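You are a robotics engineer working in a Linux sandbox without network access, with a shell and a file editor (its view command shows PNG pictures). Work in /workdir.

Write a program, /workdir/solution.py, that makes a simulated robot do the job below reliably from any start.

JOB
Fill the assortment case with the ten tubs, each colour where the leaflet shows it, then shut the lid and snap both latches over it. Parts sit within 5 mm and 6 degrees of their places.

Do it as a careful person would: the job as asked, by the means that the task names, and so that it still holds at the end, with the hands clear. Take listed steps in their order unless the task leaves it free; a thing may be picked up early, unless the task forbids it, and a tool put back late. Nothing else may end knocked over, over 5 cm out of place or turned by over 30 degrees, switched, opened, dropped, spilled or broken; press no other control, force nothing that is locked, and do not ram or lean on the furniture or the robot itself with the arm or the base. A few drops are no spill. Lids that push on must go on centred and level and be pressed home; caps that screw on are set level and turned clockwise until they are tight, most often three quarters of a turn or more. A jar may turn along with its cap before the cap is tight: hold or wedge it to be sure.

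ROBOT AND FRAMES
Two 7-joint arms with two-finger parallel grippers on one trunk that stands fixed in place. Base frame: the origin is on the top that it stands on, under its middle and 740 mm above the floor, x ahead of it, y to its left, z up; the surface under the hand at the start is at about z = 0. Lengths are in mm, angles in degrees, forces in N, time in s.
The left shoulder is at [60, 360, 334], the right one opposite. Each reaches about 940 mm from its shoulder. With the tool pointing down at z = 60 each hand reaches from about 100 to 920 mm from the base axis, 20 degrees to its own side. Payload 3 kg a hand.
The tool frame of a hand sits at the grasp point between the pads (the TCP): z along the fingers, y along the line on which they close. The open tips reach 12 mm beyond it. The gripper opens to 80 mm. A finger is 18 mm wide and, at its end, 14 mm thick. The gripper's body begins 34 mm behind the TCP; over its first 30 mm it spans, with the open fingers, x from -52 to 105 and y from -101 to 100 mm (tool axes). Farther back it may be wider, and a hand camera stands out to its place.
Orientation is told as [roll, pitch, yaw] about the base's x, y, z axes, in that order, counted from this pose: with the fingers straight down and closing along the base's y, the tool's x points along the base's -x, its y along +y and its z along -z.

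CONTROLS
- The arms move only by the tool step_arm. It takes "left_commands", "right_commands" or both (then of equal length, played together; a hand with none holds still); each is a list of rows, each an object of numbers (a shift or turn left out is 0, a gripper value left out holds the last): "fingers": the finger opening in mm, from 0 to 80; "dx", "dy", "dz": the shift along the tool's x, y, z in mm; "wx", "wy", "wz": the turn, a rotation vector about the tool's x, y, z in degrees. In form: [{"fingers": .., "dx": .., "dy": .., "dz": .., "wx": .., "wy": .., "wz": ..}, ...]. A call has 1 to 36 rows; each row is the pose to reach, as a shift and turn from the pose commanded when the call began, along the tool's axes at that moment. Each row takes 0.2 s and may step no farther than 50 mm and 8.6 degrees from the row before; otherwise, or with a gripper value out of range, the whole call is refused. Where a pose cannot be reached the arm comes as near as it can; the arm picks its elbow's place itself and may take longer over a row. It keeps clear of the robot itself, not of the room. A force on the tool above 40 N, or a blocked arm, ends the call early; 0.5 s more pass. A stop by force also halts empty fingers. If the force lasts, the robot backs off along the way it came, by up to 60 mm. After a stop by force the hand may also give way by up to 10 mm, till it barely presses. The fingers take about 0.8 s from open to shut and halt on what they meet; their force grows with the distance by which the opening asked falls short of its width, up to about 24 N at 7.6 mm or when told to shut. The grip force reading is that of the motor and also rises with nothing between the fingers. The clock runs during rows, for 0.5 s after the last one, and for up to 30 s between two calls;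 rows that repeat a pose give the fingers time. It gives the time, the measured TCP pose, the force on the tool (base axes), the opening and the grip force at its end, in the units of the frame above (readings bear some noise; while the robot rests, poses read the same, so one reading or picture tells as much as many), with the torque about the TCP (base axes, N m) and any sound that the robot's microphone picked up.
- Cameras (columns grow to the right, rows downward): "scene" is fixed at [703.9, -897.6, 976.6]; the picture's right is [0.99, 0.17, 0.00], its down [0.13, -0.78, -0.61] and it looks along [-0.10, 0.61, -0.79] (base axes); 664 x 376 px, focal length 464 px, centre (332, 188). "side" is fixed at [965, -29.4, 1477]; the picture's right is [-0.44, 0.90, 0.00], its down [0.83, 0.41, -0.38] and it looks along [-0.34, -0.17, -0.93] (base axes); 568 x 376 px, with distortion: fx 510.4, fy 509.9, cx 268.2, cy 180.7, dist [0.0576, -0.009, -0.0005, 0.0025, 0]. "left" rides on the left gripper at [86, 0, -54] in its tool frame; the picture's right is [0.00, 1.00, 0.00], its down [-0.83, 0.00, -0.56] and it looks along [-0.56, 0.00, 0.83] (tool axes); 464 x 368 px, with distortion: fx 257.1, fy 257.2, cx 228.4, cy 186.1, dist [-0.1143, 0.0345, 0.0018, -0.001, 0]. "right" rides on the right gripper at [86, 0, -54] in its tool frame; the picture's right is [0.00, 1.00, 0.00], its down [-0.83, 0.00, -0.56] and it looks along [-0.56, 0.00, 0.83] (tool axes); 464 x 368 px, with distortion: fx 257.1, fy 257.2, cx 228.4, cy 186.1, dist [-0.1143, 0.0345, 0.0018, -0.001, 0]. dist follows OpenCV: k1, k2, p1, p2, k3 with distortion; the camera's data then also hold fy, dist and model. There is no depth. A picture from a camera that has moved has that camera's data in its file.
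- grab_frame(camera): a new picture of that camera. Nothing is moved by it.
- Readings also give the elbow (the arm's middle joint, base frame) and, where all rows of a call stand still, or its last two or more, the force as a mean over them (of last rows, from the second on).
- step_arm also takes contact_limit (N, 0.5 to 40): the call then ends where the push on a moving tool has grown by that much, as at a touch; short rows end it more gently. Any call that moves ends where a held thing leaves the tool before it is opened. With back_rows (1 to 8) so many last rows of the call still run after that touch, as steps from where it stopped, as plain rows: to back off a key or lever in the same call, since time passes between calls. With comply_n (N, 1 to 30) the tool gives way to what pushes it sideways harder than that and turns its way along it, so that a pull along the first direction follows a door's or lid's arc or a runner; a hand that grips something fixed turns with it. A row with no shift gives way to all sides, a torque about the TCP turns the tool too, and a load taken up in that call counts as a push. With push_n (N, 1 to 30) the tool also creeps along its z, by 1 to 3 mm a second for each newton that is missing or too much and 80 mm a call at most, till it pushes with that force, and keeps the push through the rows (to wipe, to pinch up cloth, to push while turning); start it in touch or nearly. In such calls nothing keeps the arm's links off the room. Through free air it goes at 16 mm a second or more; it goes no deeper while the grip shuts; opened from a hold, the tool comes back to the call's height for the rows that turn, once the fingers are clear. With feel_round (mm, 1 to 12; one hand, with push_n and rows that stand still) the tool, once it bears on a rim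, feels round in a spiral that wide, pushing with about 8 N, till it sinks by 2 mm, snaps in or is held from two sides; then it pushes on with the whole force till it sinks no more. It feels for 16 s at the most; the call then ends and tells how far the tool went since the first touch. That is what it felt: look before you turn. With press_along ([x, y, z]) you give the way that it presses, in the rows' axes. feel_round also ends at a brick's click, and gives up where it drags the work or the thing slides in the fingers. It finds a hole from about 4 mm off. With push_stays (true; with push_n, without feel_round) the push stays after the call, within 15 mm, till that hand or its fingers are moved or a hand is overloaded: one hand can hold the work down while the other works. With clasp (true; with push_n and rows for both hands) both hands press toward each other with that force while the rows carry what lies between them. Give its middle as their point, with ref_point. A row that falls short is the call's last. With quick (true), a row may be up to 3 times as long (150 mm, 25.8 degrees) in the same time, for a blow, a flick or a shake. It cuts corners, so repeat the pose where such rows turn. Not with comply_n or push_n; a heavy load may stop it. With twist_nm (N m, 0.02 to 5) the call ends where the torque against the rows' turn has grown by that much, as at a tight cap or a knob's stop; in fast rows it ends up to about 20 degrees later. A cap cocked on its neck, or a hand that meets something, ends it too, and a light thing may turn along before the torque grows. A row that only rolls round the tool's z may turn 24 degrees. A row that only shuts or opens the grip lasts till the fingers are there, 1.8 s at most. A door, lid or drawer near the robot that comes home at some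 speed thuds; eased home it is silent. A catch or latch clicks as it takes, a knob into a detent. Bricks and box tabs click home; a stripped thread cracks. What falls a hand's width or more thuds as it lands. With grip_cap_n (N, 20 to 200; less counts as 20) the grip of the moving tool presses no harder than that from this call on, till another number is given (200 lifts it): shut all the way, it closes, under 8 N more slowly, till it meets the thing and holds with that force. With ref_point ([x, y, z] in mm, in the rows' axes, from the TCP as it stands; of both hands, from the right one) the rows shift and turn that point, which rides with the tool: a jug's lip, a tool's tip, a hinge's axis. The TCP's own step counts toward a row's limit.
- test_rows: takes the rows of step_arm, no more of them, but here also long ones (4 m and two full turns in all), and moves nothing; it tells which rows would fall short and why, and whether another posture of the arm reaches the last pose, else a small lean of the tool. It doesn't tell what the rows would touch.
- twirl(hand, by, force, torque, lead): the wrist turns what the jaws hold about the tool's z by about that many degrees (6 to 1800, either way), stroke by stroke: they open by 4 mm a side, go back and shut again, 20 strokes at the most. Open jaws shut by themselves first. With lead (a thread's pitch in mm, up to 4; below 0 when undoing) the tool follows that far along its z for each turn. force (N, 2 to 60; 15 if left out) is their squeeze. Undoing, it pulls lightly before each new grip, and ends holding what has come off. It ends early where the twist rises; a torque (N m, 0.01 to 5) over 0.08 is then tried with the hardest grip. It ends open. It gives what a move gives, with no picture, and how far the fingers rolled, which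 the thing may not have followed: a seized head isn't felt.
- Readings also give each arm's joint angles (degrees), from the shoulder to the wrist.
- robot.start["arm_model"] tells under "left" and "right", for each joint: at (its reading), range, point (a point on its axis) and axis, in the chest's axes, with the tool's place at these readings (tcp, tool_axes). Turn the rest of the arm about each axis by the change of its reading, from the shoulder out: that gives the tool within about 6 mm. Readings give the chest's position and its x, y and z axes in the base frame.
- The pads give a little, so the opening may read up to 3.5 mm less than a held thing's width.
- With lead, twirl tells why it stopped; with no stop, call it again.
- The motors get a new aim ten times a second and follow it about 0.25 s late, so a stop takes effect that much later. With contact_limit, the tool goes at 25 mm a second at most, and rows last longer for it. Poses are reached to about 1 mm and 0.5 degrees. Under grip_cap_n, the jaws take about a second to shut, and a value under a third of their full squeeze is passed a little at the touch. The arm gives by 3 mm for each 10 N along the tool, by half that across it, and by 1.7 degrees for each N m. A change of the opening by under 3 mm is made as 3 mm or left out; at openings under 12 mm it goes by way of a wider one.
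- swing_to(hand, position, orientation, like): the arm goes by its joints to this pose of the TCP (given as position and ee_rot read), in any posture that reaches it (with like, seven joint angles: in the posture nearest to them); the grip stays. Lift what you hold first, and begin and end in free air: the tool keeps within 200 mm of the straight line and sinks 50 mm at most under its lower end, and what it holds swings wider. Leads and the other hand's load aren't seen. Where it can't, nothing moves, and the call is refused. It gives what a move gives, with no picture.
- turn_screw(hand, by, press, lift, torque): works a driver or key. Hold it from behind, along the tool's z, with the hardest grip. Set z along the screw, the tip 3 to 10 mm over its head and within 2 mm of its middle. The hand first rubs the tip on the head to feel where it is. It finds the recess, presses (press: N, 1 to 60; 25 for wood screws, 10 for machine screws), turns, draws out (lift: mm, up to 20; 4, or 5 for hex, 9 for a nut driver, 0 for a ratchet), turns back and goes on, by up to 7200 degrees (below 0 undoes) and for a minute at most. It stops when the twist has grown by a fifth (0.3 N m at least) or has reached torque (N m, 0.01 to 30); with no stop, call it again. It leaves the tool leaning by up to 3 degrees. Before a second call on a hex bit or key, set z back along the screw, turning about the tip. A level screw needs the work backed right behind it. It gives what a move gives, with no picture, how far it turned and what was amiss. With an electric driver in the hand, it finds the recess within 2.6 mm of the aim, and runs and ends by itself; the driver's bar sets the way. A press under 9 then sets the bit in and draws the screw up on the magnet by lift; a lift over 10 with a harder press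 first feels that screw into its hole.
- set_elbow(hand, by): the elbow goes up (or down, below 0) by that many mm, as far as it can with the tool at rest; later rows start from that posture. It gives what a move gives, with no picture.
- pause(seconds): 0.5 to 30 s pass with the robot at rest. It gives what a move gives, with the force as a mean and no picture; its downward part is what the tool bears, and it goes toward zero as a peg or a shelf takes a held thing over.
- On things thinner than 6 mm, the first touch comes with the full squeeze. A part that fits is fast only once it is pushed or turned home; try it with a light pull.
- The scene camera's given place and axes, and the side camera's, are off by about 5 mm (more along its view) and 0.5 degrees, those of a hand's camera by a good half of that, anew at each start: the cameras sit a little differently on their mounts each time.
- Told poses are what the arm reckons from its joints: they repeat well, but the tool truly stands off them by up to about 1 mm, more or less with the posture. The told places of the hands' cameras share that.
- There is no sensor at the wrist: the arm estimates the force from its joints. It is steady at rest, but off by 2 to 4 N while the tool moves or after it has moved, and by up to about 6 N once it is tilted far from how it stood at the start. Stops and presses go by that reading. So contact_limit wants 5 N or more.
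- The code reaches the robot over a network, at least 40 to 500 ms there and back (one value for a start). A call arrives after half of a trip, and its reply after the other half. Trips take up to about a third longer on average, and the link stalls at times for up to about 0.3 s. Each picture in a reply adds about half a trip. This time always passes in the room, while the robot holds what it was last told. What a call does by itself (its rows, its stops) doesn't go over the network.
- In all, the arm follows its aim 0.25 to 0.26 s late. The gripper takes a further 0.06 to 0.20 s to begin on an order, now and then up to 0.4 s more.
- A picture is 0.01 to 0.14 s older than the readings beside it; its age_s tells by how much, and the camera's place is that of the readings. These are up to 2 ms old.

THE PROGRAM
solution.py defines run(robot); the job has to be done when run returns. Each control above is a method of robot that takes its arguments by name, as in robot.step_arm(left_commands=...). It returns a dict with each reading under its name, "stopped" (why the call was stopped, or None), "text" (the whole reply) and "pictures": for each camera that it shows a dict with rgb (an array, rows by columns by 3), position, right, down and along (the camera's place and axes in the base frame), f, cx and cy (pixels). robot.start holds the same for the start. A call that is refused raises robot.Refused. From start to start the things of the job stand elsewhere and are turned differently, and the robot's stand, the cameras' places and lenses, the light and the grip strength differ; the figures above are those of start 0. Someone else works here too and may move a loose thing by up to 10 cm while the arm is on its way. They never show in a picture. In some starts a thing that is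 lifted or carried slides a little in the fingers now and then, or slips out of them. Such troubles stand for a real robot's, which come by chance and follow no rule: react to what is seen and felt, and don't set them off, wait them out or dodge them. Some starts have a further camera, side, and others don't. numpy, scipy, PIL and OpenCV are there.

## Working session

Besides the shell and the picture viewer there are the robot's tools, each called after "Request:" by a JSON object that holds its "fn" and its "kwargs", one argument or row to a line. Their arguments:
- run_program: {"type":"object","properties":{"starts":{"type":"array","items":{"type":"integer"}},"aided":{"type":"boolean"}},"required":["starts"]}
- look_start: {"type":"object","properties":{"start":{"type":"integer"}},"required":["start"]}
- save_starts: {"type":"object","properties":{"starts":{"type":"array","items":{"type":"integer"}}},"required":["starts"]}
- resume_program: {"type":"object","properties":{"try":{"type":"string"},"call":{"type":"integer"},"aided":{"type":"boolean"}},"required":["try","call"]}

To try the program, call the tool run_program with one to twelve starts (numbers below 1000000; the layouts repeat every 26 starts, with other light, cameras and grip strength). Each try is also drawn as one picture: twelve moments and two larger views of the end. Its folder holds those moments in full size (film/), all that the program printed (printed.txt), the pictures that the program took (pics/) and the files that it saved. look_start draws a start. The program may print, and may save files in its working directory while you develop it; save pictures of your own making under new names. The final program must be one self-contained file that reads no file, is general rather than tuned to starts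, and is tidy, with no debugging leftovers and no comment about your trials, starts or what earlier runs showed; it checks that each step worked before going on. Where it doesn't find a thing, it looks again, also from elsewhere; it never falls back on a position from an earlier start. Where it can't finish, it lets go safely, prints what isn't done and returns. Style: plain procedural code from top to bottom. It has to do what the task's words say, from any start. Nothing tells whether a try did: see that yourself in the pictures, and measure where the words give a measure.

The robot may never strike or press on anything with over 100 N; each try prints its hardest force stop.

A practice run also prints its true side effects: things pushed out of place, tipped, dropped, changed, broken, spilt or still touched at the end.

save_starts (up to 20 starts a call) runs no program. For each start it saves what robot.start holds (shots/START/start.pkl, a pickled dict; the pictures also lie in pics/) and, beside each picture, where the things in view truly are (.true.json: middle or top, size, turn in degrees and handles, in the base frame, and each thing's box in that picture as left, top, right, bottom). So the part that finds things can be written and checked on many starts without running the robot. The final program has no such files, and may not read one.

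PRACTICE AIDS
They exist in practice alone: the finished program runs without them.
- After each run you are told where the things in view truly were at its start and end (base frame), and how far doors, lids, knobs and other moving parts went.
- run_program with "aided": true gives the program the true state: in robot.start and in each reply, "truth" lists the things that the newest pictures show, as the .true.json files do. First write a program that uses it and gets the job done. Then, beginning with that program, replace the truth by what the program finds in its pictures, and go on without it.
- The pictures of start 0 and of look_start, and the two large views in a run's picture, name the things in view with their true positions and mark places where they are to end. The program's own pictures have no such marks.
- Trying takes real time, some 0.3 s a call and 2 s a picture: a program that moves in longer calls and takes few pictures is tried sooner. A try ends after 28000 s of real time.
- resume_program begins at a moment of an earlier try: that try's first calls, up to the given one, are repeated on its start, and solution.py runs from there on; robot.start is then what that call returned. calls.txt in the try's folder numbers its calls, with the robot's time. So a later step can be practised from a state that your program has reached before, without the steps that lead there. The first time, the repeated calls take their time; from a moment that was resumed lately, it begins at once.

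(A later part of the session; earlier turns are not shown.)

```bash
cd /workdir && ls && wc -l src/* && cat src/a_head.py src/b_shapes.py
```

```text
base.py
c0.py
cam.py
data.py
e1.py
e2.py
fit0.py
fit1.py
fit2.py
k0.py
k1.py
mont.py
pics
runs
sheet.py
shots
solution.py
src
start0
tc.py
tile.py
tl.py
tm.py
tr.py
tv.py
tz.py
v
zoom.py
  107 src/a_head.py
   90 src/b_shapes.py
  193 src/c_motion.py
  234 src/d_vision.py
  184 src/e_find.py
  808 total
"""Fills the assortment case as its leaflet shows, shuts the lid and snaps both latches.

Poses are 4x4 matrices in the base frame (mm, degrees). A solid is an array of its eight corners.
"""
import itertools

import cv2
import numpy as np
from scipy.ndimage import gaussian_filter, gaussian_filter1d, maximum_filter, minimum_filter
from scipy.spatial.transform import Rotation

HANDS = ("right", "left")
UP = np.array([0.0, 0.0, 1.0])
S = {}  # what the program knows at present


# ---------------------------------------------------------------- geometry

CORNERS = np.array([[-1, -1], [1, -1], [1, 1], [-1, 1]])
FACES = np.array([(0, 3, 2, 1), (4, 5, 6, 7), (0, 1, 5, 4), (1, 2, 6, 5), (2, 3, 7, 6), (3, 0, 4, 7)])
FACE_LEFT_OF = {(face[i - 1], face[i]): n for n, face in enumerate(FACES) for i in range(4)}
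EDGES = np.array([(a, b, n, FACE_LEFT_OF[b, a]) for (a, b), n in FACE_LEFT_OF.items() if a < b])
NO_FACE = 6


def frame(place=(0, 0, 0), turn=(0, 0, 0)):
    """A pose from a place and a rotation vector."""
    pose = np.eye(4)
    pose[:3, :3] = cv2.Rodrigues(np.radians(np.array(turn, float)))[0]
    pose[:3, 3] = place
    return pose


def apply(pose, points):
    return np.asarray(points, float) @ pose[:3, :3].T + pose[:3, 3]


def inverse(pose):
    return np.linalg.inv(pose)


def turn_of(pose):
    return np.degrees(Rotation.from_matrix(pose[:3, :3]).as_rotvec())


def heading(pose):
    return np.degrees(np.arctan2(pose[1, 0], pose[0, 0]))


def shifted(pose, by):
    return frame(by) @ pose


def apart(first, second):
    """The distance and the angle between two poses."""
    return np.linalg.norm(first[:3, 3] - second[:3, 3]), np.linalg.norm(turn_of(inverse(first) @ second))


def tool_pose(place, yaw, pitch=0):
    """The tool pointing down, turned by yaw, then leant about the line on which its fingers close."""
    return frame(place, (0, 0, yaw)) @ frame(turn=(0, 180 + pitch, 0))


def lean_and_yaw(pose):
    """Splits a tool pose into its lean from straight down (a rotation vector) and its yaw."""
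    axis = np.cross(-UP, pose[:3, 2])
    size = np.linalg.norm(axis)
    lean = axis / max(size, 1e-9) * np.degrees(np.arctan2(size, -pose[2, 2]))
    return lean, heading(frame(turn=-lean) @ pose) + 180


def wrap(angle):
    return (angle + 180) % 360 - 180


def ramp(value, zero, one):
    return np.clip((value - zero) / (one - zero), 0, 1)


def rectangle(xs, ys, z):
    return np.array([(xs[0], ys[0], z), (xs[1], ys[0], z), (xs[1], ys[1], z), (xs[0], ys[1], z)], float)


def block(xs, ys, zs):
    return np.vstack([rectangle(xs, ys, z) for z in zs])


def face_normals(solids):
    corners = solids[..., FACES, :]
    normals = np.cross(corners[..., 2, :] - corners[..., 0, :], corners[..., 3, :] - corners[..., 1, :])
    return normals / np.linalg.norm(normals, axis=-1, keepdims=True)


def gap(solids, others, far=30):
    """The least distance between two groups of solids, by separating axes, up to far; negative where they overlap."""
    solids, others = np.reshape(solids, (-1, 8, 3)), np.reshape(others, (-1, 8, 3))
    rough = np.maximum(solids.min(1)[:, None] - others.max(1), others.min(1) - solids.max(1)[:, None]).max(-1)
    mine, theirs = np.nonzero(rough < far)
    if not len(mine):
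        return far
    first, second = solids[mine], others[theirs]
    sides = [solid[:, [1, 3, 4]] - solid[:, :1] for solid in (first, second)]
    across = np.cross(sides[0][:, :, None], sides[1][:, None]).reshape(-1, 9, 3) + 1e-6
    across /= np.linalg.norm(across, axis=-1, keepdims=True)
    axes = np.concatenate([face_normals(first), face_normals(second), across], 1).transpose(0, 2, 1)
    first, second = first @ axes, second @ axes
    return min(far, np.maximum(first.min(1) - second.max(1), second.min(1) - first.max(1)).max(1).min())


# ---------------------------------------------------------------- the shapes of things

def outline(corners, edges):
    """What the pictures are matched with: corners, edges (two corners and the faces on either side) and faces."""
    normals = face_normals(corners[:8])
    return dict(corners=corners, edges=np.array(edges), normals=normals, levels=(corners[FACES[:, 0]] * normals).sum(1))


def tub_shape(half):
    """A tub's frame lies in its middle, with y along its 55 mm side. It has a lip and a window on top."""
    body = np.vstack([rectangle((2.6 - half, half - 2.6), (-24.3, 24.3), -22), rectangle((-half, half), (-27.5, 27.5), 22)])
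    window = rectangle((8 - half, half - 8), (-17.5, 17.5), 22)
    under_lip = rectangle((1 - half, half - 1), (-26.5, 26.5), 20)
    window_edges = [(8 + (i + 1) % 4, 8 + i, 1, NO_FACE) for i in range(4)]
    top_edges = [(4 + i, 4 + (i + 1) % 4, 1, NO_FACE) for i in range(4)]
    body_edges = [(a, b + 8 * (b == a + 4), left, right) for a, b, left, right in EDGES]
    corners = np.vstack([body, window, under_lip])
    return dict(outline(corners, body_edges + window_edges), solid=body, top=outline(corners, top_edges + window_edges))


COLOURS = ("orange", "white", "red", "yellow", "blue", "green")
BIG = ("orange", "white")
TUB = {colour: tub_shape(40.5 if colour in BIG else 20) for colour in COLOURS}
RESTS = [frame(turn=turn) for turn in ((0, 0, 0), (0, 87, 0), (86, 0, 0), (180, 0, 0))]

# The case's frame lies on the table under its middle, with y toward the hinge.
FLOOR, RIM, LID_TOP = 6.0, 50.5, 55.5
HINGE, LID_OPEN, LID_REACH = np.array([0, 61.5, 53]), 108, 133
LATCH_X, LATCH_Y, LATCH_Z, LATCH_OPEN, LATCH_REACH = (-75, 75), -62.5, 27, 65, 31
CASE = outline(block((-126, 126), (-59.3, 59.3), (0, RIM)), EDGES)
CASE_FRONT = outline(CASE["corners"], EDGES[(CASE["corners"][EDGES[:, :2], 1] < 0).any(1)])
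SHUT_CASE = outline(block((-126, 126), (-59.3, 59.3), (0, LID_TOP)), CASE_FRONT["edges"])
WALLS = [block(xs, ys, (0, RIM)) for xs, ys in (((-126, 126), (-59.3, -56.3)), ((-126, 126), (56.3, 59.3)),
                                                ((-126, -123), (-59.3, 59.3)), ((123, 126), (-59.3, 59.3)))]

# The leaflet's frame lies in the middle of its lower edge; the sheet leans back from there.
SHEET = frame((0, 0, 5), (62, 0, 0))
LEAFLET = outline(apply(SHEET, block((-210, 210), (0, 297), (-2, 0))), EDGES[(EDGES[:, :2] % 4 < 2).any(1)])
PLAN_MIDDLE, PLAN_CELL, POCKET = np.array([100.5, 47]), np.array([20.2, 28]), np.array([41, 56])

TABLE_TOP = block((-500, 1500), (-1500, 1500), (-50, 12))
HAND = [block((-20, 20), (-101, 101), (-70, -34)), block((-24, 24), (-101, 101), (-120, -70)),
        block((-53, -29), (-17, 17), (-82, -41)), block((68, 105), (-21, 21), (-82, -46)),
        block((20, 70), (-6, 6), (-96, -64)), block((-43, 43), (-43, 43), (-260, -98)),
        block((-25, 25), (-97, -30), (-158, -110))]
LINK = block((-54, 54), (-54, 54), (-54, 54))
CAMERA_AT, CAMERA_ALONG = np.array([86, 0, -54]), np.array([-0.563, 0, 0.8265])


def lid_solids(angle):
    hinge = frame(HINGE, (-angle, 0, 0))
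    return apply(hinge, [block((-127, 127), (-122, 0), (-3, 3)), block((-31, 31), (-LID_REACH - 1, -120), (-3, 3))])


def latch_solid(x, angle):
    return apply(frame((x, LATCH_Y, LATCH_Z), (angle, 0, 0)), block((-18, 18), (-1.5, 10.5), (0, LATCH_REACH + 0.5)))


def finger_solids(opening):
    y = opening / 2
    finger = [block((-9, 9), (y, y + 14), (-5, 12)),
              np.vstack([rectangle((-14, 14), (y, y + 30), -34), rectangle((-9, 9), (y, y + 14), -5)])]
    return [*finger, *(np.array(finger) * [-1, -1, 1])]


def tub_solid(tub):
    return apply(tub["pose"], TUB[tub["colour"]]["solid"])


def case_solids():
    parts = [*WALLS, *lid_solids(S["lid"]), *(latch_solid(x, angle) for x, angle in S["latches"].items())]
    return list(apply(S["case"], parts))


def seat_pose(slot):
    return S["case"] @ frame((*slot["place"], FLOOR + 22))


def obstacles(hand, leave_out=None):
    """All that a hand has to keep clear of, as far as it is known."""
    solids = [TABLE_TOP, *(tub_solid(tub) for tub in S["tubs"] if tub is not leave_out)]
    if S["case"] is not None:
        solids += case_solids()
        solids += [apply(seat_pose(slot), TUB[slot["colour"]]["solid"]) for slot in S["slots"] if slot["filled"]]
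    if S["leaflet"] is not None:
        solids.append(apply(S["leaflet"], LEAFLET["corners"]))
    other = other_hand(hand)
    return np.array([*solids, *hand_solids(tool(other), opening(other)), *arm_solids(other, joints(other))])
```

```bash
cd /workdir && cat src/c_motion.py
```

```text
# ---------------------------------------------------------------- the arms

def other_hand(hand):
    return HANDS[1 - HANDS.index(hand)]


def note(reply):
    S["now"].update(reply)
    return reply


def tool(hand):
    pose = frame(S["now"][hand + "_position"])
    pose[:3, :3] = Rotation.from_euler("xyz", S["now"][hand + "_ee_rot"], degrees=True).as_matrix()
    return pose @ frame(turn=(0, 180, 0))


def joints(hand):
    return np.array(S["now"][hand + "_joint angles"])


def opening(hand):
    return S["now"][hand + "_width"]


def arm(hand, angles):
    """The tool's pose at these joint angles, and a point on each joint's axis with its direction."""
    model = S["robot"].start["arm_model"][hand]
    pose, points, axes = S["chest"], [], []
    for at, point, axis, angle in zip(model["at"], np.array(model["point"]), np.array(model["axis"]), angles):
        points.append(apply(pose, point))
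        axes.append(pose[:3, :3] @ axis)
        turn = frame(turn=axis * (angle - at))
        turn[:3, 3] = point - turn[:3, :3] @ point
        pose = pose @ turn
    end = frame(model["tcp"])
    end[:3, :3] = np.transpose(model["tool_axes"])
    return pose @ end, np.array(points), np.array(axes)


def hand_solids(pose, width):
    return apply(pose, HAND + finger_solids(width))


def arm_solids(hand, angles):
    points = arm(hand, angles)[1]
    elbow, wrist = points[3], points[5]
    return LINK + (wrist + np.linspace(0, 1, 6)[:, None] * (elbow - wrist))[:, None]


def follow(hand, angles, poses, margin=4):
    """The postures by which the arm would follow these poses, or None where it would near a limit or fall short."""
    low, high = np.transpose(S["robot"].start["arm_model"][hand]["range"])
    low = np.maximum(low, [-360, -360, -360, 32, -360, 2, -360])
    postures = []
    for goal in poses:
        for _ in range(8):
            pose, points, axes = arm(hand, angles)
            error = np.r_[(goal[:3, 3] - pose[:3, 3]) / 300, cv2.Rodrigues(goal[:3, :3] @ pose[:3, :3].T)[0][:, 0]]
            rates = np.vstack([np.cross(axes, pose[:3, 3] - points).T / 300, axes.T])
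            angles = angles + np.degrees(rates.T @ np.linalg.solve(rates @ rates.T + 3e-4 * np.eye(6), error))
            if abs(error).max() < 0.02:
                break
        if abs(error).max() > 0.02 or (angles < low + margin).any() or (angles > high - margin).any():
            return None
        postures.append(angles)
    return postures


def glide(start, goal, step=45, degrees=8, long_way=False):
    """Poses in even steps from start to goal; long_way turns the wrist the other way round."""
    (lean, yaw), (last_lean, last_yaw) = lean_and_yaw(start), lean_and_yaw(goal)
    turn = wrap(last_yaw - yaw)
    turn -= 360 * np.sign(turn) * long_way
    shift = goal[:3, 3] - start[:3, 3]
    count = int(max(np.linalg.norm(shift) / step, np.hypot(np.linalg.norm(last_lean - lean), 1.05 * turn) / degrees)) + 1
    return [frame(start[:3, 3] + shift * part, lean + (last_lean - lean) * part) @ tool_pose((0, 0, 0), yaw + turn * part)
            for part in np.arange(1, count + 1) / count]


def park_pose(hand):
    return tool_pose((350, 630, 350), -20) if hand == "left" else tool_pose((350, -630, 350), 20)


def posture(hand, goal):
    """The posture in which the arm would reach a pose with room to spare, or None."""
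    if np.linalg.norm(goal[:2, 3] - 200 * goal[:2, 2] - S["shoulder"][hand][:2]) > 840:
        return None
    for long_way in (False, True):
        postures = follow(hand, S["rest"][hand], glide(park_pose(hand), goal, 160, 35, long_way), margin=11)
        if postures:
            return postures[-1]
    return None


def rows_for(hand, poses):
    back = inverse(tool(hand))
    return [dict(zip(("dx", "dy", "dz", "wx", "wy", "wz"), map(float, [*(back @ pose)[:3, 3], *turn_of(back @ pose)])))
            for pose in poses]


def play(hand, poses, widths=None, **options):
    """Moves a hand through poses. True if nothing stopped it."""
    for first in range(0, len(poses), 36):
        rows = rows_for(hand, poses[first:first + 36])
        if widths is not None:
            for row, width in zip(rows, np.broadcast_to(widths, len(poses))[first:]):
                row["fingers"] = float(width)
        reply = note(S["robot"].step_arm(**{hand + "_commands": rows}, **options))
        S["heard"] = str(reply.get("heard"))
        if reply["stopped"]:
            return False
    return True


def move(hand, goal, step=45, **options):
    return play(hand, glide(tool(hand), goal, step) + [goal], **options)


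def feel(hand, goal, force=8):
    """Moves slowly toward a pose and stops at a touch. Gives the distance that was left."""
    play(hand, glide(tool(hand), goal, 4, 2), contact_limit=force)
    return apart(tool(hand), goal)[0]


def set_fingers(hand, width):
    note(S["robot"].step_arm(**{hand + "_commands": [dict(fingers=float(width))] * 2}))


def route(hand, goal, width):
    """The lowest way to a pose, up, across and down, that the arm can follow clear of everything, or None."""
    around, here = obstacles(hand), tool(hand)
    body = HAND + finger_solids(max(width, opening(hand)))
    if S["held"]:
        body = body + [apply(S["held"]["grip"], TUB[S["held"]["colour"]]["solid"])]
    need = min(16, gap(apply(here, body), around) - 1, gap(apply(goal, body), around) - 1)
    for height in (0, 150, 190, 230, 270, 320, 380):
        start, end = (shifted(pose, UP * max(height - pose[2, 3], 0)) for pose in (here, goal))
        for long_way in (False, True):
            poses = glide(here, start) + [start] if start[2, 3] > here[2, 3] else []
            poses += glide(start, end, long_way=long_way) + [end]
            poses += glide(end, goal) + [goal] if end[2, 3] > goal[2, 3] else []
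            middles = [(first + second) / 2 for first, second in zip([here] + poses, poses)]
            if gap([apply(pose, body) for pose in poses + middles], around) < need:
                continue
            postures = follow(hand, joints(hand), poses)
            if postures and gap([arm_solids(hand, angles) for angles in postures], around) > 0:
                return poses
    return None


def travel(hand, goal, width=None):
    """Takes a hand to a pose through free air. True if it got there."""
    poses = route(hand, goal, width or 0)
    if poses is None:
        park(hand, afresh=True)
        poses = route(hand, goal, width or 0)
    return poses is not None and play(hand, poses, width) and apart(tool(hand), goal)[0] < 6


def park(hand, afresh=False):
    """Takes a hand out of the way, and with afresh or a twisted arm brings back its plain posture."""
    goal = park_pose(hand)
    if apart(tool(hand), goal)[0] > 10:
        poses = route(hand, goal, 0)
        if poses is None:
            move(hand, shifted(tool(hand), UP * max(380 - tool(hand)[2, 3], 0)))
        else:
            play(hand, poses)
    if (afresh or apart(tool(hand), goal)[0] > 10 or abs(joints(hand) - S["rest"][hand]).max() > 30) and tool(hand)[2, 3] > 300:
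        turn = Rotation.from_matrix((goal @ frame(turn=(0, 180, 0)))[:3, :3]).as_euler("xyz", degrees=True)
        try:
            note(S["robot"].swing_to(hand=hand, position=goal[:3, 3].tolist(), orientation=turn.tolist(),
                                     like=S["rest"][hand].tolist()))
        except S["robot"].Refused:
            pass


def take_turn(hand):
    park(other_hand(hand))
    S["hand"] = hand


def rest_posture(hand):
    """The arm's posture at its parking place, with the elbow up."""
    angles = joints(hand)
    for long_way in (False, True):
        postures = follow(hand, angles, glide(tool(hand), park_pose(hand), long_way=long_way), margin=0)
        if postures:
            return postures[-1]
    return angles
```

```bash
cd /workdir && cat src/d_vision.py src/e_find.py
```

```text
# ---------------------------------------------------------------- pictures

LINEAR = ((np.arange(256) / 255) ** 2.2).astype(np.float32)
WOOD = np.array([1.6, 1.0, 0.5], np.float32)


def told_pose(raw):
    pose = frame(raw["position"])
    pose[:3, :3] = np.transpose([raw["right"], raw["down"], raw["along"]])
    return pose


def prepare(raw, hand, width):
    """A picture in linear light, balanced on the table's wood, with the fingers masked out."""
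    light = LINEAR[raw["rgb"]]
    red, green, blue = light[::3, ::3].reshape(-1, 3).T
    woody = (red > 1.15 * green) & (red < 2.1 * green) & (blue < 0.8 * green) & (blue > 0.3 * green)
    if woody.mean() > 0.08 or hand not in S["wood"]:
        wood = light[::3, ::3].reshape(-1, 3)[woody]
        S["wood"][hand] = np.median(wood[wood[:, 1] > 0.8 * np.median(wood[:, 1])], 0) if len(wood) else WOOD / 3
    told = told_pose(raw)
    pic = dict(hand=hand, told=told, tool=told @ inverse(S["mount"][hand]), light=light * (WOOD / S["wood"][hand]), maps={},
               focal=np.array([raw["f"], raw.get("fy", raw["f"])]), centre=np.array([raw["cx"], raw["cy"]]),
               dist=raw.get("dist", np.zeros(5)), clear=np.pad(np.ones(np.subtract(light.shape[:2], 6), np.float32), 3))
    pic["clear"] = blanked(pic["clear"], pic, apply(pic["tool"], finger_solids(width)), grow=7)
    return pic


def snap(hand):
    return prepare(S["robot"].grab_frame(camera=hand)["pictures"][hand], hand, opening(hand))


def camera(pic):
    return pic["told"] @ S["eye"][pic["hand"]]


def project(pic, points):
    local = apply(inverse(camera(pic)), points)
    x, y = np.moveaxis(local[..., :2] / np.maximum(local[..., 2:], 1), -1, 0)
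    k1, k2, p1, p2, k3 = pic["dist"]
    r2 = np.minimum(x * x + y * y, 2)
    gain = 1 + r2 * (k1 + r2 * (k2 + r2 * k3))
    bent = [x * gain + 2 * p1 * x * y + p2 * (r2 + 2 * x * x), y * gain + 2 * p2 * x * y + p1 * (r2 + 2 * y * y)]
    return np.clip(np.stack(bent, -1) * pic["focal"] + pic["centre"], -3000, 3000)


def sample(image, pixels):
    flat = np.resize(pixels.astype(np.float32).reshape(-1, 2), (pixels.size // 2048 + 1, 1024, 2))
    values = cv2.remap(image, flat, None, cv2.INTER_LINEAR)
    return values.reshape(-1, *image.shape[2:])[:pixels.size // 2].reshape(pixels.shape[:-1] + image.shape[2:])


def blanked(image, pic, solids, grow=2):
    """A copy of an image with the outlines of solids blanked."""
    image = image.copy()
    for solid in solids:
        first, second = solid[EDGES[:, 0]], solid[EDGES[:, 1]]
        points = (first + np.linspace(0, 1, 7)[:, None, None] * (second - first)).reshape(-1, 3)
        points = points[apply(inverse(camera(pic)), points)[:, 2] > 15]
        if len(points):
            hull = cv2.convexHull(np.round(project(pic, points)).astype(np.int32))
            cv2.fillConvexPoly(image, hull, 0)
            cv2.polylines(image, [hull], True, 0, 2 * grow + 1)
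    return image


def masked(pic, solids):
    """The picture without the parts that these solids hide."""
    return dict(pic, clear=blanked(pic["clear"], pic, solids, grow=3))


def likeness(pic, colour):
    """For each pixel, from 0 to 1, how much it looks like a colour of tub, like wood, or like anything but wood."""
    if colour not in pic["maps"]:
        red, green, blue = cv2.split(cv2.GaussianBlur(pic["light"], (0, 0), 0.6) + 0.004)
        most, least = np.maximum(np.maximum(red, green), blue), np.minimum(np.minimum(red, green), blue)
        strength = 1 - least / most
        hue = (green - blue) / np.maximum(red - blue, 1e-3)
        warm = ramp(red / most, 0.85, 1)
        if colour == "red":
            like = warm * ramp(strength, 0.4, 0.6) * ramp(hue, 0.16, 0.09) * ramp(hue, -0.3, -0.15)
        elif colour == "orange":
            like = warm * ramp(strength - 0.6 * np.clip(hue - 0.2, 0, 1), 0.74, 0.84) * ramp(hue, 0.08, 0.13) * ramp(hue, 0.35, 0.27)
        elif colour == "yellow":
            like = warm * ramp(strength + 0.6 * np.clip(hue - 0.48, 0, 0.2), 0.79, 0.89) * ramp(hue, 0.27, 0.35)
        elif colour == "green":
            like = ramp(green / np.maximum(red, blue), 1.2, 1.7)
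        elif colour == "blue":
            like = ramp(blue / np.maximum(red, green), 1.3, 1.8)
        elif colour == "white":
            brightest = cv2.dilate(cv2.medianBlur(least, 5), np.ones((19, 19)))
            like = ramp(strength, 0.6, 0.4) * ramp(least, 0.25, 0.55) * ramp(least / brightest, 0.4, 0.75)
        elif colour == "wood":
            like = warm * ramp(strength, 0.42, 0.58) * ramp(strength, 0.92, 0.85) * ramp(hue, 0.15, 0.25) * ramp(hue, 0.75, 0.62)
        else:
            like = 1 - likeness(pic, "wood")
        pic["maps"][colour] = like.astype(np.float32)
    return pic["maps"][colour]


def facing(shape, poses, pic, colour):
    """Which faces show their colour to the camera. White shows only on faces that look up into the light."""
    eyes = np.einsum("nji,nj->ni", poses[:, :3, :3], camera(pic)[:3, 3] - poses[:, :3, 3])
    shown = eyes @ shape["normals"].T > shape["levels"]
    if colour == "white":
        shown &= poses[:, 2, :3] @ shape["normals"].T > 0.6
    return np.c_[shown, np.zeros(len(poses))]


def contrast(shape, poses, pic, colour, image, width):
    """For many poses: how far the colour lies just inside the outline and not outside, and how much outline shows."""
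    first, second, left, right = shape["edges"].T
    shown = facing(shape, poses, pic, colour)
    corners = project(pic, shape["corners"] @ poses[:, :3, :3].transpose(0, 2, 1) + poses[:, None, :3, 3])
    along = corners[:, second] - corners[:, first]
    length = np.linalg.norm(along, axis=-1) + 1e-6
    side = shown[:, left] - shown[:, right]
    inward = (along[..., ::-1] * [1, -1] * (width * side / length)[..., None])[:, :, None]
    pixels = corners[:, first, None] + along[:, :, None] * np.linspace(0.12, 0.88, 5)[:, None]
    weight = sample(pic["clear"], pixels) * (length * abs(side))[..., None] / 5
    step = sample(image, pixels + inward) - sample(image, pixels - 1.4 * inward)
    return (step * weight).sum((1, 2)), weight.sum((1, 2)), (length * abs(side)).sum(1)


def pixels_per_mm(pic, place):
    return pic["focal"][0] / max(apply(inverse(camera(pic)), place)[2], 50)


def fitness(shape, poses, pic, colour, image, width):
    """For many poses: the length of outline that the picture bears out, less a share of all that should show."""
    scale = pixels_per_mm(pic, poses[0, :3, 3])
    total, seen, _ = contrast(shape, poses, pic, colour, image, max(width * scale, 1.7))
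    return (total - 0.25 * seen) / scale


def quality(shape, pose, pics, colour, share=0.5):
    """The outline's contrast, up to 1, in the best two pictures that show that share of it; nan if none does."""
    found = []
    for pic in pics:
        width = max(2 * pixels_per_mm(pic, pose[:3, 3]), 1.7)
        total, seen, whole = contrast(shape, pose[None], pic, colour, likeness(pic, colour), width)
        if seen[0] > share * whole[0]:
            found.append(total[0] / seen[0])
    return np.mean(sorted(found)[-2:]) if found else np.nan


def climb(shape, poses, pics, colour, images, blurs, shake, keep):
    """Shakes many poses about, keeps what fits the pictures better, and drops the worst from round to round."""
    rng = np.random.default_rng(len(poses))
    for blur, count in zip(blurs, keep):
        soft = [cv2.GaussianBlur(image, (0, 0), 0.5 * blur * pixels_per_mm(pic, poses[0, :3, 3]))
                for pic, image in zip(pics, images)]
        tries = int(np.clip(300 / len(poses), 1, 60))
        for _ in range(1 if tries == 1 else 3):
            noise = rng.normal(size=(len(poses), tries, 6)) * shake * blur * rng.uniform(0.1, 1, (len(poses), tries, 1))
            noise[:, 0] = 0
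            noise, trial = noise.reshape(-1, 6), np.repeat(poses, tries, 0)
            trial[:, :3, :3] = Rotation.from_rotvec(noise[:, 3:], degrees=True).as_matrix() @ trial[:, :3, :3]
            trial[:, :3, 3] += noise[:, :3]
            score = sum(fitness(shape, trial, pic, colour, image, blur) for pic, image in zip(pics, soft))
            best = score.reshape(-1, tries).argmax(1) + np.arange(len(poses)) * tries
            poses, score = trial[best], score[best]
        poses = poses[np.argsort(-score)[:count]]
    return poses


def edge_marks(shape, pose, pic, colour, reach):
    """Points on a solid's outline, how a shift of each moves it outward in the picture, and how far off the edge is."""
    shown = facing(shape, pose[None], pic, colour)[0]
    corners = apply(pose, shape["corners"])
    points, ways = [np.zeros((0, 3))], [np.zeros((0, 3))]
    for first, second, left, right in shape["edges"]:
        if shown[left] != shown[right]:
            along = corners[second] - corners[first]
            length = np.linalg.norm(along)
            points.append(corners[first] + np.linspace(3, length - 3, int(length / 2.5))[:, None] * along / length)
            ways.append(np.tile(along * (shown[left] - shown[right]), (len(points[-1]), 1)))
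    points, ways = np.vstack(points), np.vstack(ways)
    pixels = project(pic, points)
    slope = np.stack([project(pic, points + 0.1 * axis) - pixels for axis in np.eye(3)], -1) / 0.1
    outward = np.einsum("nij,nj->ni", slope, ways)[:, ::-1] * [-1, 1]
    outward /= np.linalg.norm(outward, axis=1, keepdims=True) + 1e-9
    steps = np.arange(-reach - 3, reach + 3.1, 0.5)
    lines = pixels[:, None] + outward[:, None] * steps[:, None]
    change = np.linalg.norm(gaussian_filter1d(sample(pic["light"], lines), 1.6, axis=1, order=1), axis=-1)
    like = sample(likeness(pic, colour), lines)
    drop = np.clip(np.roll(like, 5, 1) - np.roll(like, -5, 1), 0, 1)
    peak = (change >= np.roll(change, 1, 1)) & (change > np.roll(change, -1, 1)) & (abs(steps) <= reach)
    merit = peak * np.sqrt(change) * drop * (1 - 0.5 * (steps / reach) ** 2) * sample(pic["clear"], lines)
    rows, at = np.arange(len(points)), np.clip(merit.argmax(1), 1, len(steps) - 2)
    before, top, after = (change[rows, at + k] for k in (-1, 0, 1))
    offset = steps[at] + 0.25 * (before - after) / np.minimum(before - 2 * top + after, -1e-9)
    weight = np.where(merit[rows, at] > 0, ramp(drop[rows, at], 0.15, 0.6), 0)
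    good = weight > 0
    return points[good], np.einsum("ni,nij->nj", outward, slope)[good], offset[good], weight[good]


def motion_rows(points, pull, pose):
    """How edge points move in the picture with a shift (mm) and a turn (degrees) of a pose about its own axes."""
    return np.c_[pull @ pose[:3, :3], np.radians(np.cross(points - pose[:3, 3], pull) @ pose[:3, :3])]


def refine(things, reaches, calibrate=None):
    """Lays the outlines of things on the pictures' edges. Gives each one's pose and its doubt in its own axes.

    A thing is (outline, colour, pose, how far it may move, pictures).
    With calibrate, the mounting of that hand's camera is solved for as well.
    """
    poses = [thing[2] for thing in things]
    spread = np.concatenate([thing[3] for thing in things] + [[2.5] * 3 + [0.25] * 3 if calibrate else [1e-4] * 6])
    stiffness, moved = np.diag(1 / spread ** 2), np.zeros(len(spread))
    for reach in reaches:
        rows, offsets, weights = [], [], []
        for n, (shape, colour, _, _, pics) in enumerate(things):
            for pic in pics:
                points, pull, offset, weight = edge_marks(shape, poses[n], pic, colour, reach)
                rows.append(np.zeros((len(points), len(spread))))
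                rows[-1][:, 6 * n:6 * n + 6] = motion_rows(points, pull, poses[n])
                rows[-1][:, -6:] = -motion_rows(points, pull, camera(pic))
                offsets.append(offset)
                weights.append(weight)
        rows, offsets, weights = np.vstack(rows), np.concatenate(offsets), np.concatenate(weights)
        step = np.zeros(len(spread))
        for softness in np.geomspace(reach, reach / 4, 5):
            trust = weights / (1 + ((offsets - rows @ step) / softness) ** 2)
            normal = rows.T @ (rows * trust[:, None]) + stiffness
            step = np.linalg.solve(normal, rows.T @ (trust * offsets) - stiffness @ moved)
        moved += step
        poses = [pose @ frame(part[:3], part[3:]) for pose, part in zip(poses, step.reshape(-1, 6))]
        if calibrate:
            S["eye"][calibrate] = S["eye"][calibrate] @ frame(step[-6:-3], step[-3:])
    return list(zip(poses, np.sqrt(np.diag(np.linalg.inv(normal))).reshape(-1, 6)))


# ---------------------------------------------------------------- finding things in pictures

TABLE = ((200, 800), (-850, 450))
FLAT = (20, 20, 0.8, 0.1, 0.1, 10)
LOOSE = (5, 5, 5, 8, 8, 8)
SLIDE = np.array([1, 1, 0, 0, 0, 0.6])
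TUMBLE = np.array([1, 1, 0.7, 1.3, 1.3, 2])


def grid_over(area, step, height):
    x, y = np.meshgrid(np.arange(*area[0], step), np.arange(*area[1], step))
    return np.stack([x, y, np.full(x.shape, height)], -1).astype(float)


def area_round(pose, radius):
    return [(value - radius, value + radius) for value in pose[:2, 3]]


def mean_over_views(pics, images, points, doubt=0.0):
    """The mean of the images at these points, over the pictures that show them."""
    total, count = 0, doubt + 1e-6
    for pic, image in zip(pics, images):
        pixels = project(pic, points)
        seen = sample(pic["clear"], pixels)
        total, count = total + seen * sample(image, pixels), count + seen
    return total / count


def showing(pics, place, most=4):
    """The nearest pictures that show a place."""
    around = place + np.c_[CORNERS * 15, np.zeros(4)]
    pics = [pic for pic in pics if sample(pic["clear"], project(pic, around)).mean() > 0.7]
    return sorted(pics, key=lambda pic: np.linalg.norm(camera(pic)[:3, 3] - place))[:most]


def flat_seeds(places, yaws):
    seeds = np.tile([frame(turn=(0, 0, yaw)) for yaw in yaws], (len(places), 1, 1))
    seeds[:, :3, 3] = np.repeat(places, len(yaws), 0)
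    return seeds


def find_case(pics, area):
    """The open case's pose, or None. The yellow latches tell its front from its back."""
    images = [likeness(pic, "solid") for pic in pics]
    places = grid_over(area, 14, 0).reshape(-1, 3)
    places = places[mean_over_views(pics, [cv2.blur(image, (41, 41)) for image in images], places + 25 * UP, 0.2) > 0.6]
    if not len(places):
        return None
    best, found = 0.45, None
    for rough in climb(CASE, flat_seeds(places, range(0, 180, 12)), pics, "solid", images, (12, 10, 6), SLIDE, (40, 15, 6)):
        for turned in (rough, rough @ frame(turn=(0, 0, 180))):
            pose = climb(CASE_FRONT, turned[None], pics, "solid", images, (8, 4, 2), SLIDE, (1, 1, 1))[0]
            latches = apply(pose, [(x + dx, -78, 42) for x in LATCH_X for dx in (-10, 0, 10)])
            yellow = mean_over_views(pics, [likeness(pic, "yellow") for pic in pics], latches).mean()
            merit = quality(CASE_FRONT, pose, pics, "solid") * (0.5 + yellow)
            if merit > best:
                best, found = merit, pose
    return found


def case_thing(pose, pics, hidden_by=()):
    """The case as refine takes it, in pictures without what hides its edges."""
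    parts = [latch_solid(x, angle) for x, angle in S["latches"].items()] + list(lid_solids(S["lid"])[not S["lid"]:])
    hidden_by = [*hidden_by, *apply(pose, parts), *(tub_solid(tub) for tub in S["tubs"])]
    return CASE_FRONT if S["lid"] else SHUT_CASE, "solid", pose, FLAT, [masked(pic, hidden_by) for pic in pics]


def match_tub(colour, pics, images, place):
    """Tries a tub upright, on each side and upside down near a place. Gives the best fit's quality and pose."""
    shape, fits = TUB[colour], []
    for n, rest in enumerate(RESTS):
        seeds = flat_seeds([place], range(0, 360, 15 if n in (1, 2) else 30)) @ rest
        pose = climb(shape, seeds, pics, colour, images, (6, 4, 3, 2), TUMBLE, (8, 4, 3, 1))[0]
        pose = refine([(shape, colour, pose, LOOSE, pics)], (3, 2, 2))[0][0]
        score = sum(fitness(shape, pose[None], pic, colour, image, 2)[0] for pic, image in zip(pics, images))
        lowest = np.sort(apply(pose, shape["solid"])[:, 2])
        if -8 < lowest[0] < 65:
            unsteady = ramp(lowest[2] - lowest[0], 5, 15) + (pose[2, 2] < -0.5)
            fits.append((score * (1 - 0.05 * unsteady), quality(shape, pose, pics, colour), pose))
            if n == 0 and fits[0][1] > 0.8 and pose[2, 2] > 0.8:
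                break
    return max(fits, key=lambda fit: fit[0])[1:] if fits else (0, None)


def colour_images(colour, pics, leave_out=None):
    """Where the pictures show a colour that nothing known accounts for."""
    known = [tub_solid(tub) for tub in S["tubs"] if tub["colour"] == colour and tub is not leave_out]
    known += [apply(seat_pose(slot), TUB[colour]["solid"]) for slot in S["slots"] if slot["filled"] and slot["colour"] == colour]
    if colour == "yellow":
        known += case_solids()[-2:]
    if S["leaflet"] is not None:
        known.append(apply(S["leaflet"], LEAFLET["corners"]))
    return [blanked(likeness(pic, colour), pic, known, grow=1) for pic in pics]


def find_tub(colour, pics, area):
    """The pose of the best-fitting tub of that colour in an area that isn't known yet, or None."""
    places = grid_over(area, 4, 48 if colour == "white" else 32).reshape(-1, 3)
    blobs = []
    for pic, image in zip(pics, colour_images(colour, pics)):
        rims = cv2.findContours((image > 0.5).astype(np.uint8), cv2.RETR_EXTERNAL, cv2.CHAIN_APPROX_SIMPLE)[0]
        cv2.drawContours(image, rims, -1, 1, -1)
        scale = pic["focal"][0] / camera(pic)[2, 3]
        blobs.append(cv2.GaussianBlur(image, (0, 0), 16 * scale) - cv2.GaussianBlur(image, (0, 0), 45 * scale))
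    votes = mean_over_views(pics, blobs, places, 0.3)
    best, found = 0.5, None
    for _ in range(6):
        if votes.max() < 0.12 or best > 0.75:
            break
        place = places[votes.argmax()] * [1, 1, 0] + 28 * UP
        votes[np.linalg.norm((places - place)[:, :2], axis=1) < 35] = 0
        views = showing(pics, place)
        if views:
            merit, pose = match_tub(colour, views, colour_images(colour, views), place)
            if merit > best:
                best, found = merit, pose
    return found


def missing_colours():
    """A colour for each empty pocket for which no tub is known."""
    wanted = [slot["colour"] for slot in S["slots"] if not slot["filled"]]
    for tub in S["tubs"] + [S["held"]] * bool(S["held"]):
        if tub["colour"] in wanted:
            wanted.remove(tub["colour"])
    return wanted


def find_missing(pics, area):
    for colour in missing_colours():
        pose = find_tub(colour, pics, area)
        if pose is not None:
            S["tubs"].append(dict(colour=colour, pose=pose, studied=False, moves=0))


def find_leaflet(pics):
    """The leaflet's pose and its plan: each tub's colour and place in the case. None if it can't be read."""
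    images = [likeness(pic, "solid") for pic in pics]
    seeds = flat_seeds(grid_over(((150, 550), (-450, 450)), 30, 0).reshape(-1, 3), range(30, 151, 6))
    for rough in climb(LEAFLET, seeds, pics, "solid", images, (18, 14, 8, 4), SLIDE * [1, 1, 1, 1, 1, 0.4], (60, 20, 8, 4)):
        pose = refine([(LEAFLET, "solid", rough, FLAT, pics)], (6, 3, 2))[0][0]
        for pic in pics:
            slots = read_plan(pic, pose)
            if slots:
                return pose, slots
    return None


def read_plan(pic, leaflet):
    """Reads the twelve cells of the leaflet's view from above. None unless they make two cells of each colour."""
    hues = dict(red=0, orange=22, yellow=47, green=135, blue=218)
    patch = np.c_[np.array(list(itertools.product((-4, 0, 4), (-6, 0, 6)))), np.zeros(9)]
    cells = np.array([(column - 2.5, row) for row in (0.5, -0.5) for column in range(6)])
    places = np.c_[PLAN_MIDDLE + np.vstack([cells, [(-4, 0), (4, 0)]]) * PLAN_CELL, np.zeros(14)]
    pixels = project(pic, apply(leaflet @ SHEET, places[:, None] + patch))
    if sample(pic["clear"], pixels).min() < 1:
        return None
    seen = np.median(sample(pic["light"], pixels), 1)
    seen = cv2.cvtColor((seen[None, :12] / (seen[12:].mean(0) + 1e-6)).clip(0) ** (1 / 2.2), cv2.COLOR_RGB2HSV)[0]
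    names = np.array(["white" if strength < 0.25 else min(hues, key=lambda name: abs(wrap(hue - hues[name])))
                      for hue, strength, _ in seen])
    slots = []
    for colour in COLOURS:
        places = cells[names == colour] * POCKET
        if len(places) != 2 or colour in BIG and np.linalg.norm(places[0] - places[1]) > POCKET[0] + 1:
            return None
        slots += [dict(colour=colour, place=place, filled=False) for place in ([places.mean(0)] if colour in BIG else places)]
    return slots


def find_spots(pics):
    """Places on the table or a board to set a tub down at, each with a measure of how uneven it looks."""
    pics = [masked(pic, [*case_solids(), *(tub_solid(tub) for tub in S["tubs"])]) for pic in pics]
    places = grid_over(TABLE, 10, 5)
    seen = np.any([sample(pic["clear"], project(pic, places)) > 0.99 for pic in pics], 0)
    near = gaussian_filter(seen * 1.0, 2)
    wood, shade = (gaussian_filter(seen * mean_over_views(pics, images, places), 2) / (near + 1e-6)
                   for images in ([likeness(pic, "wood") for pic in pics], [np.log(pic["light"][..., 0] + 0.05) for pic in pics]))
    sound = minimum_filter(wood * (near > 0.02), 9) > 0.8
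    uneven = maximum_filter(shade, 5) - minimum_filter(shade, 5)
    return [(rough, place * [1, 1, 0]) for rough, place, good in
            zip(uneven[::3, ::3].ravel(), places[::3, ::3].reshape(-1, 3), sound[::3, ::3].ravel()) if good]
```

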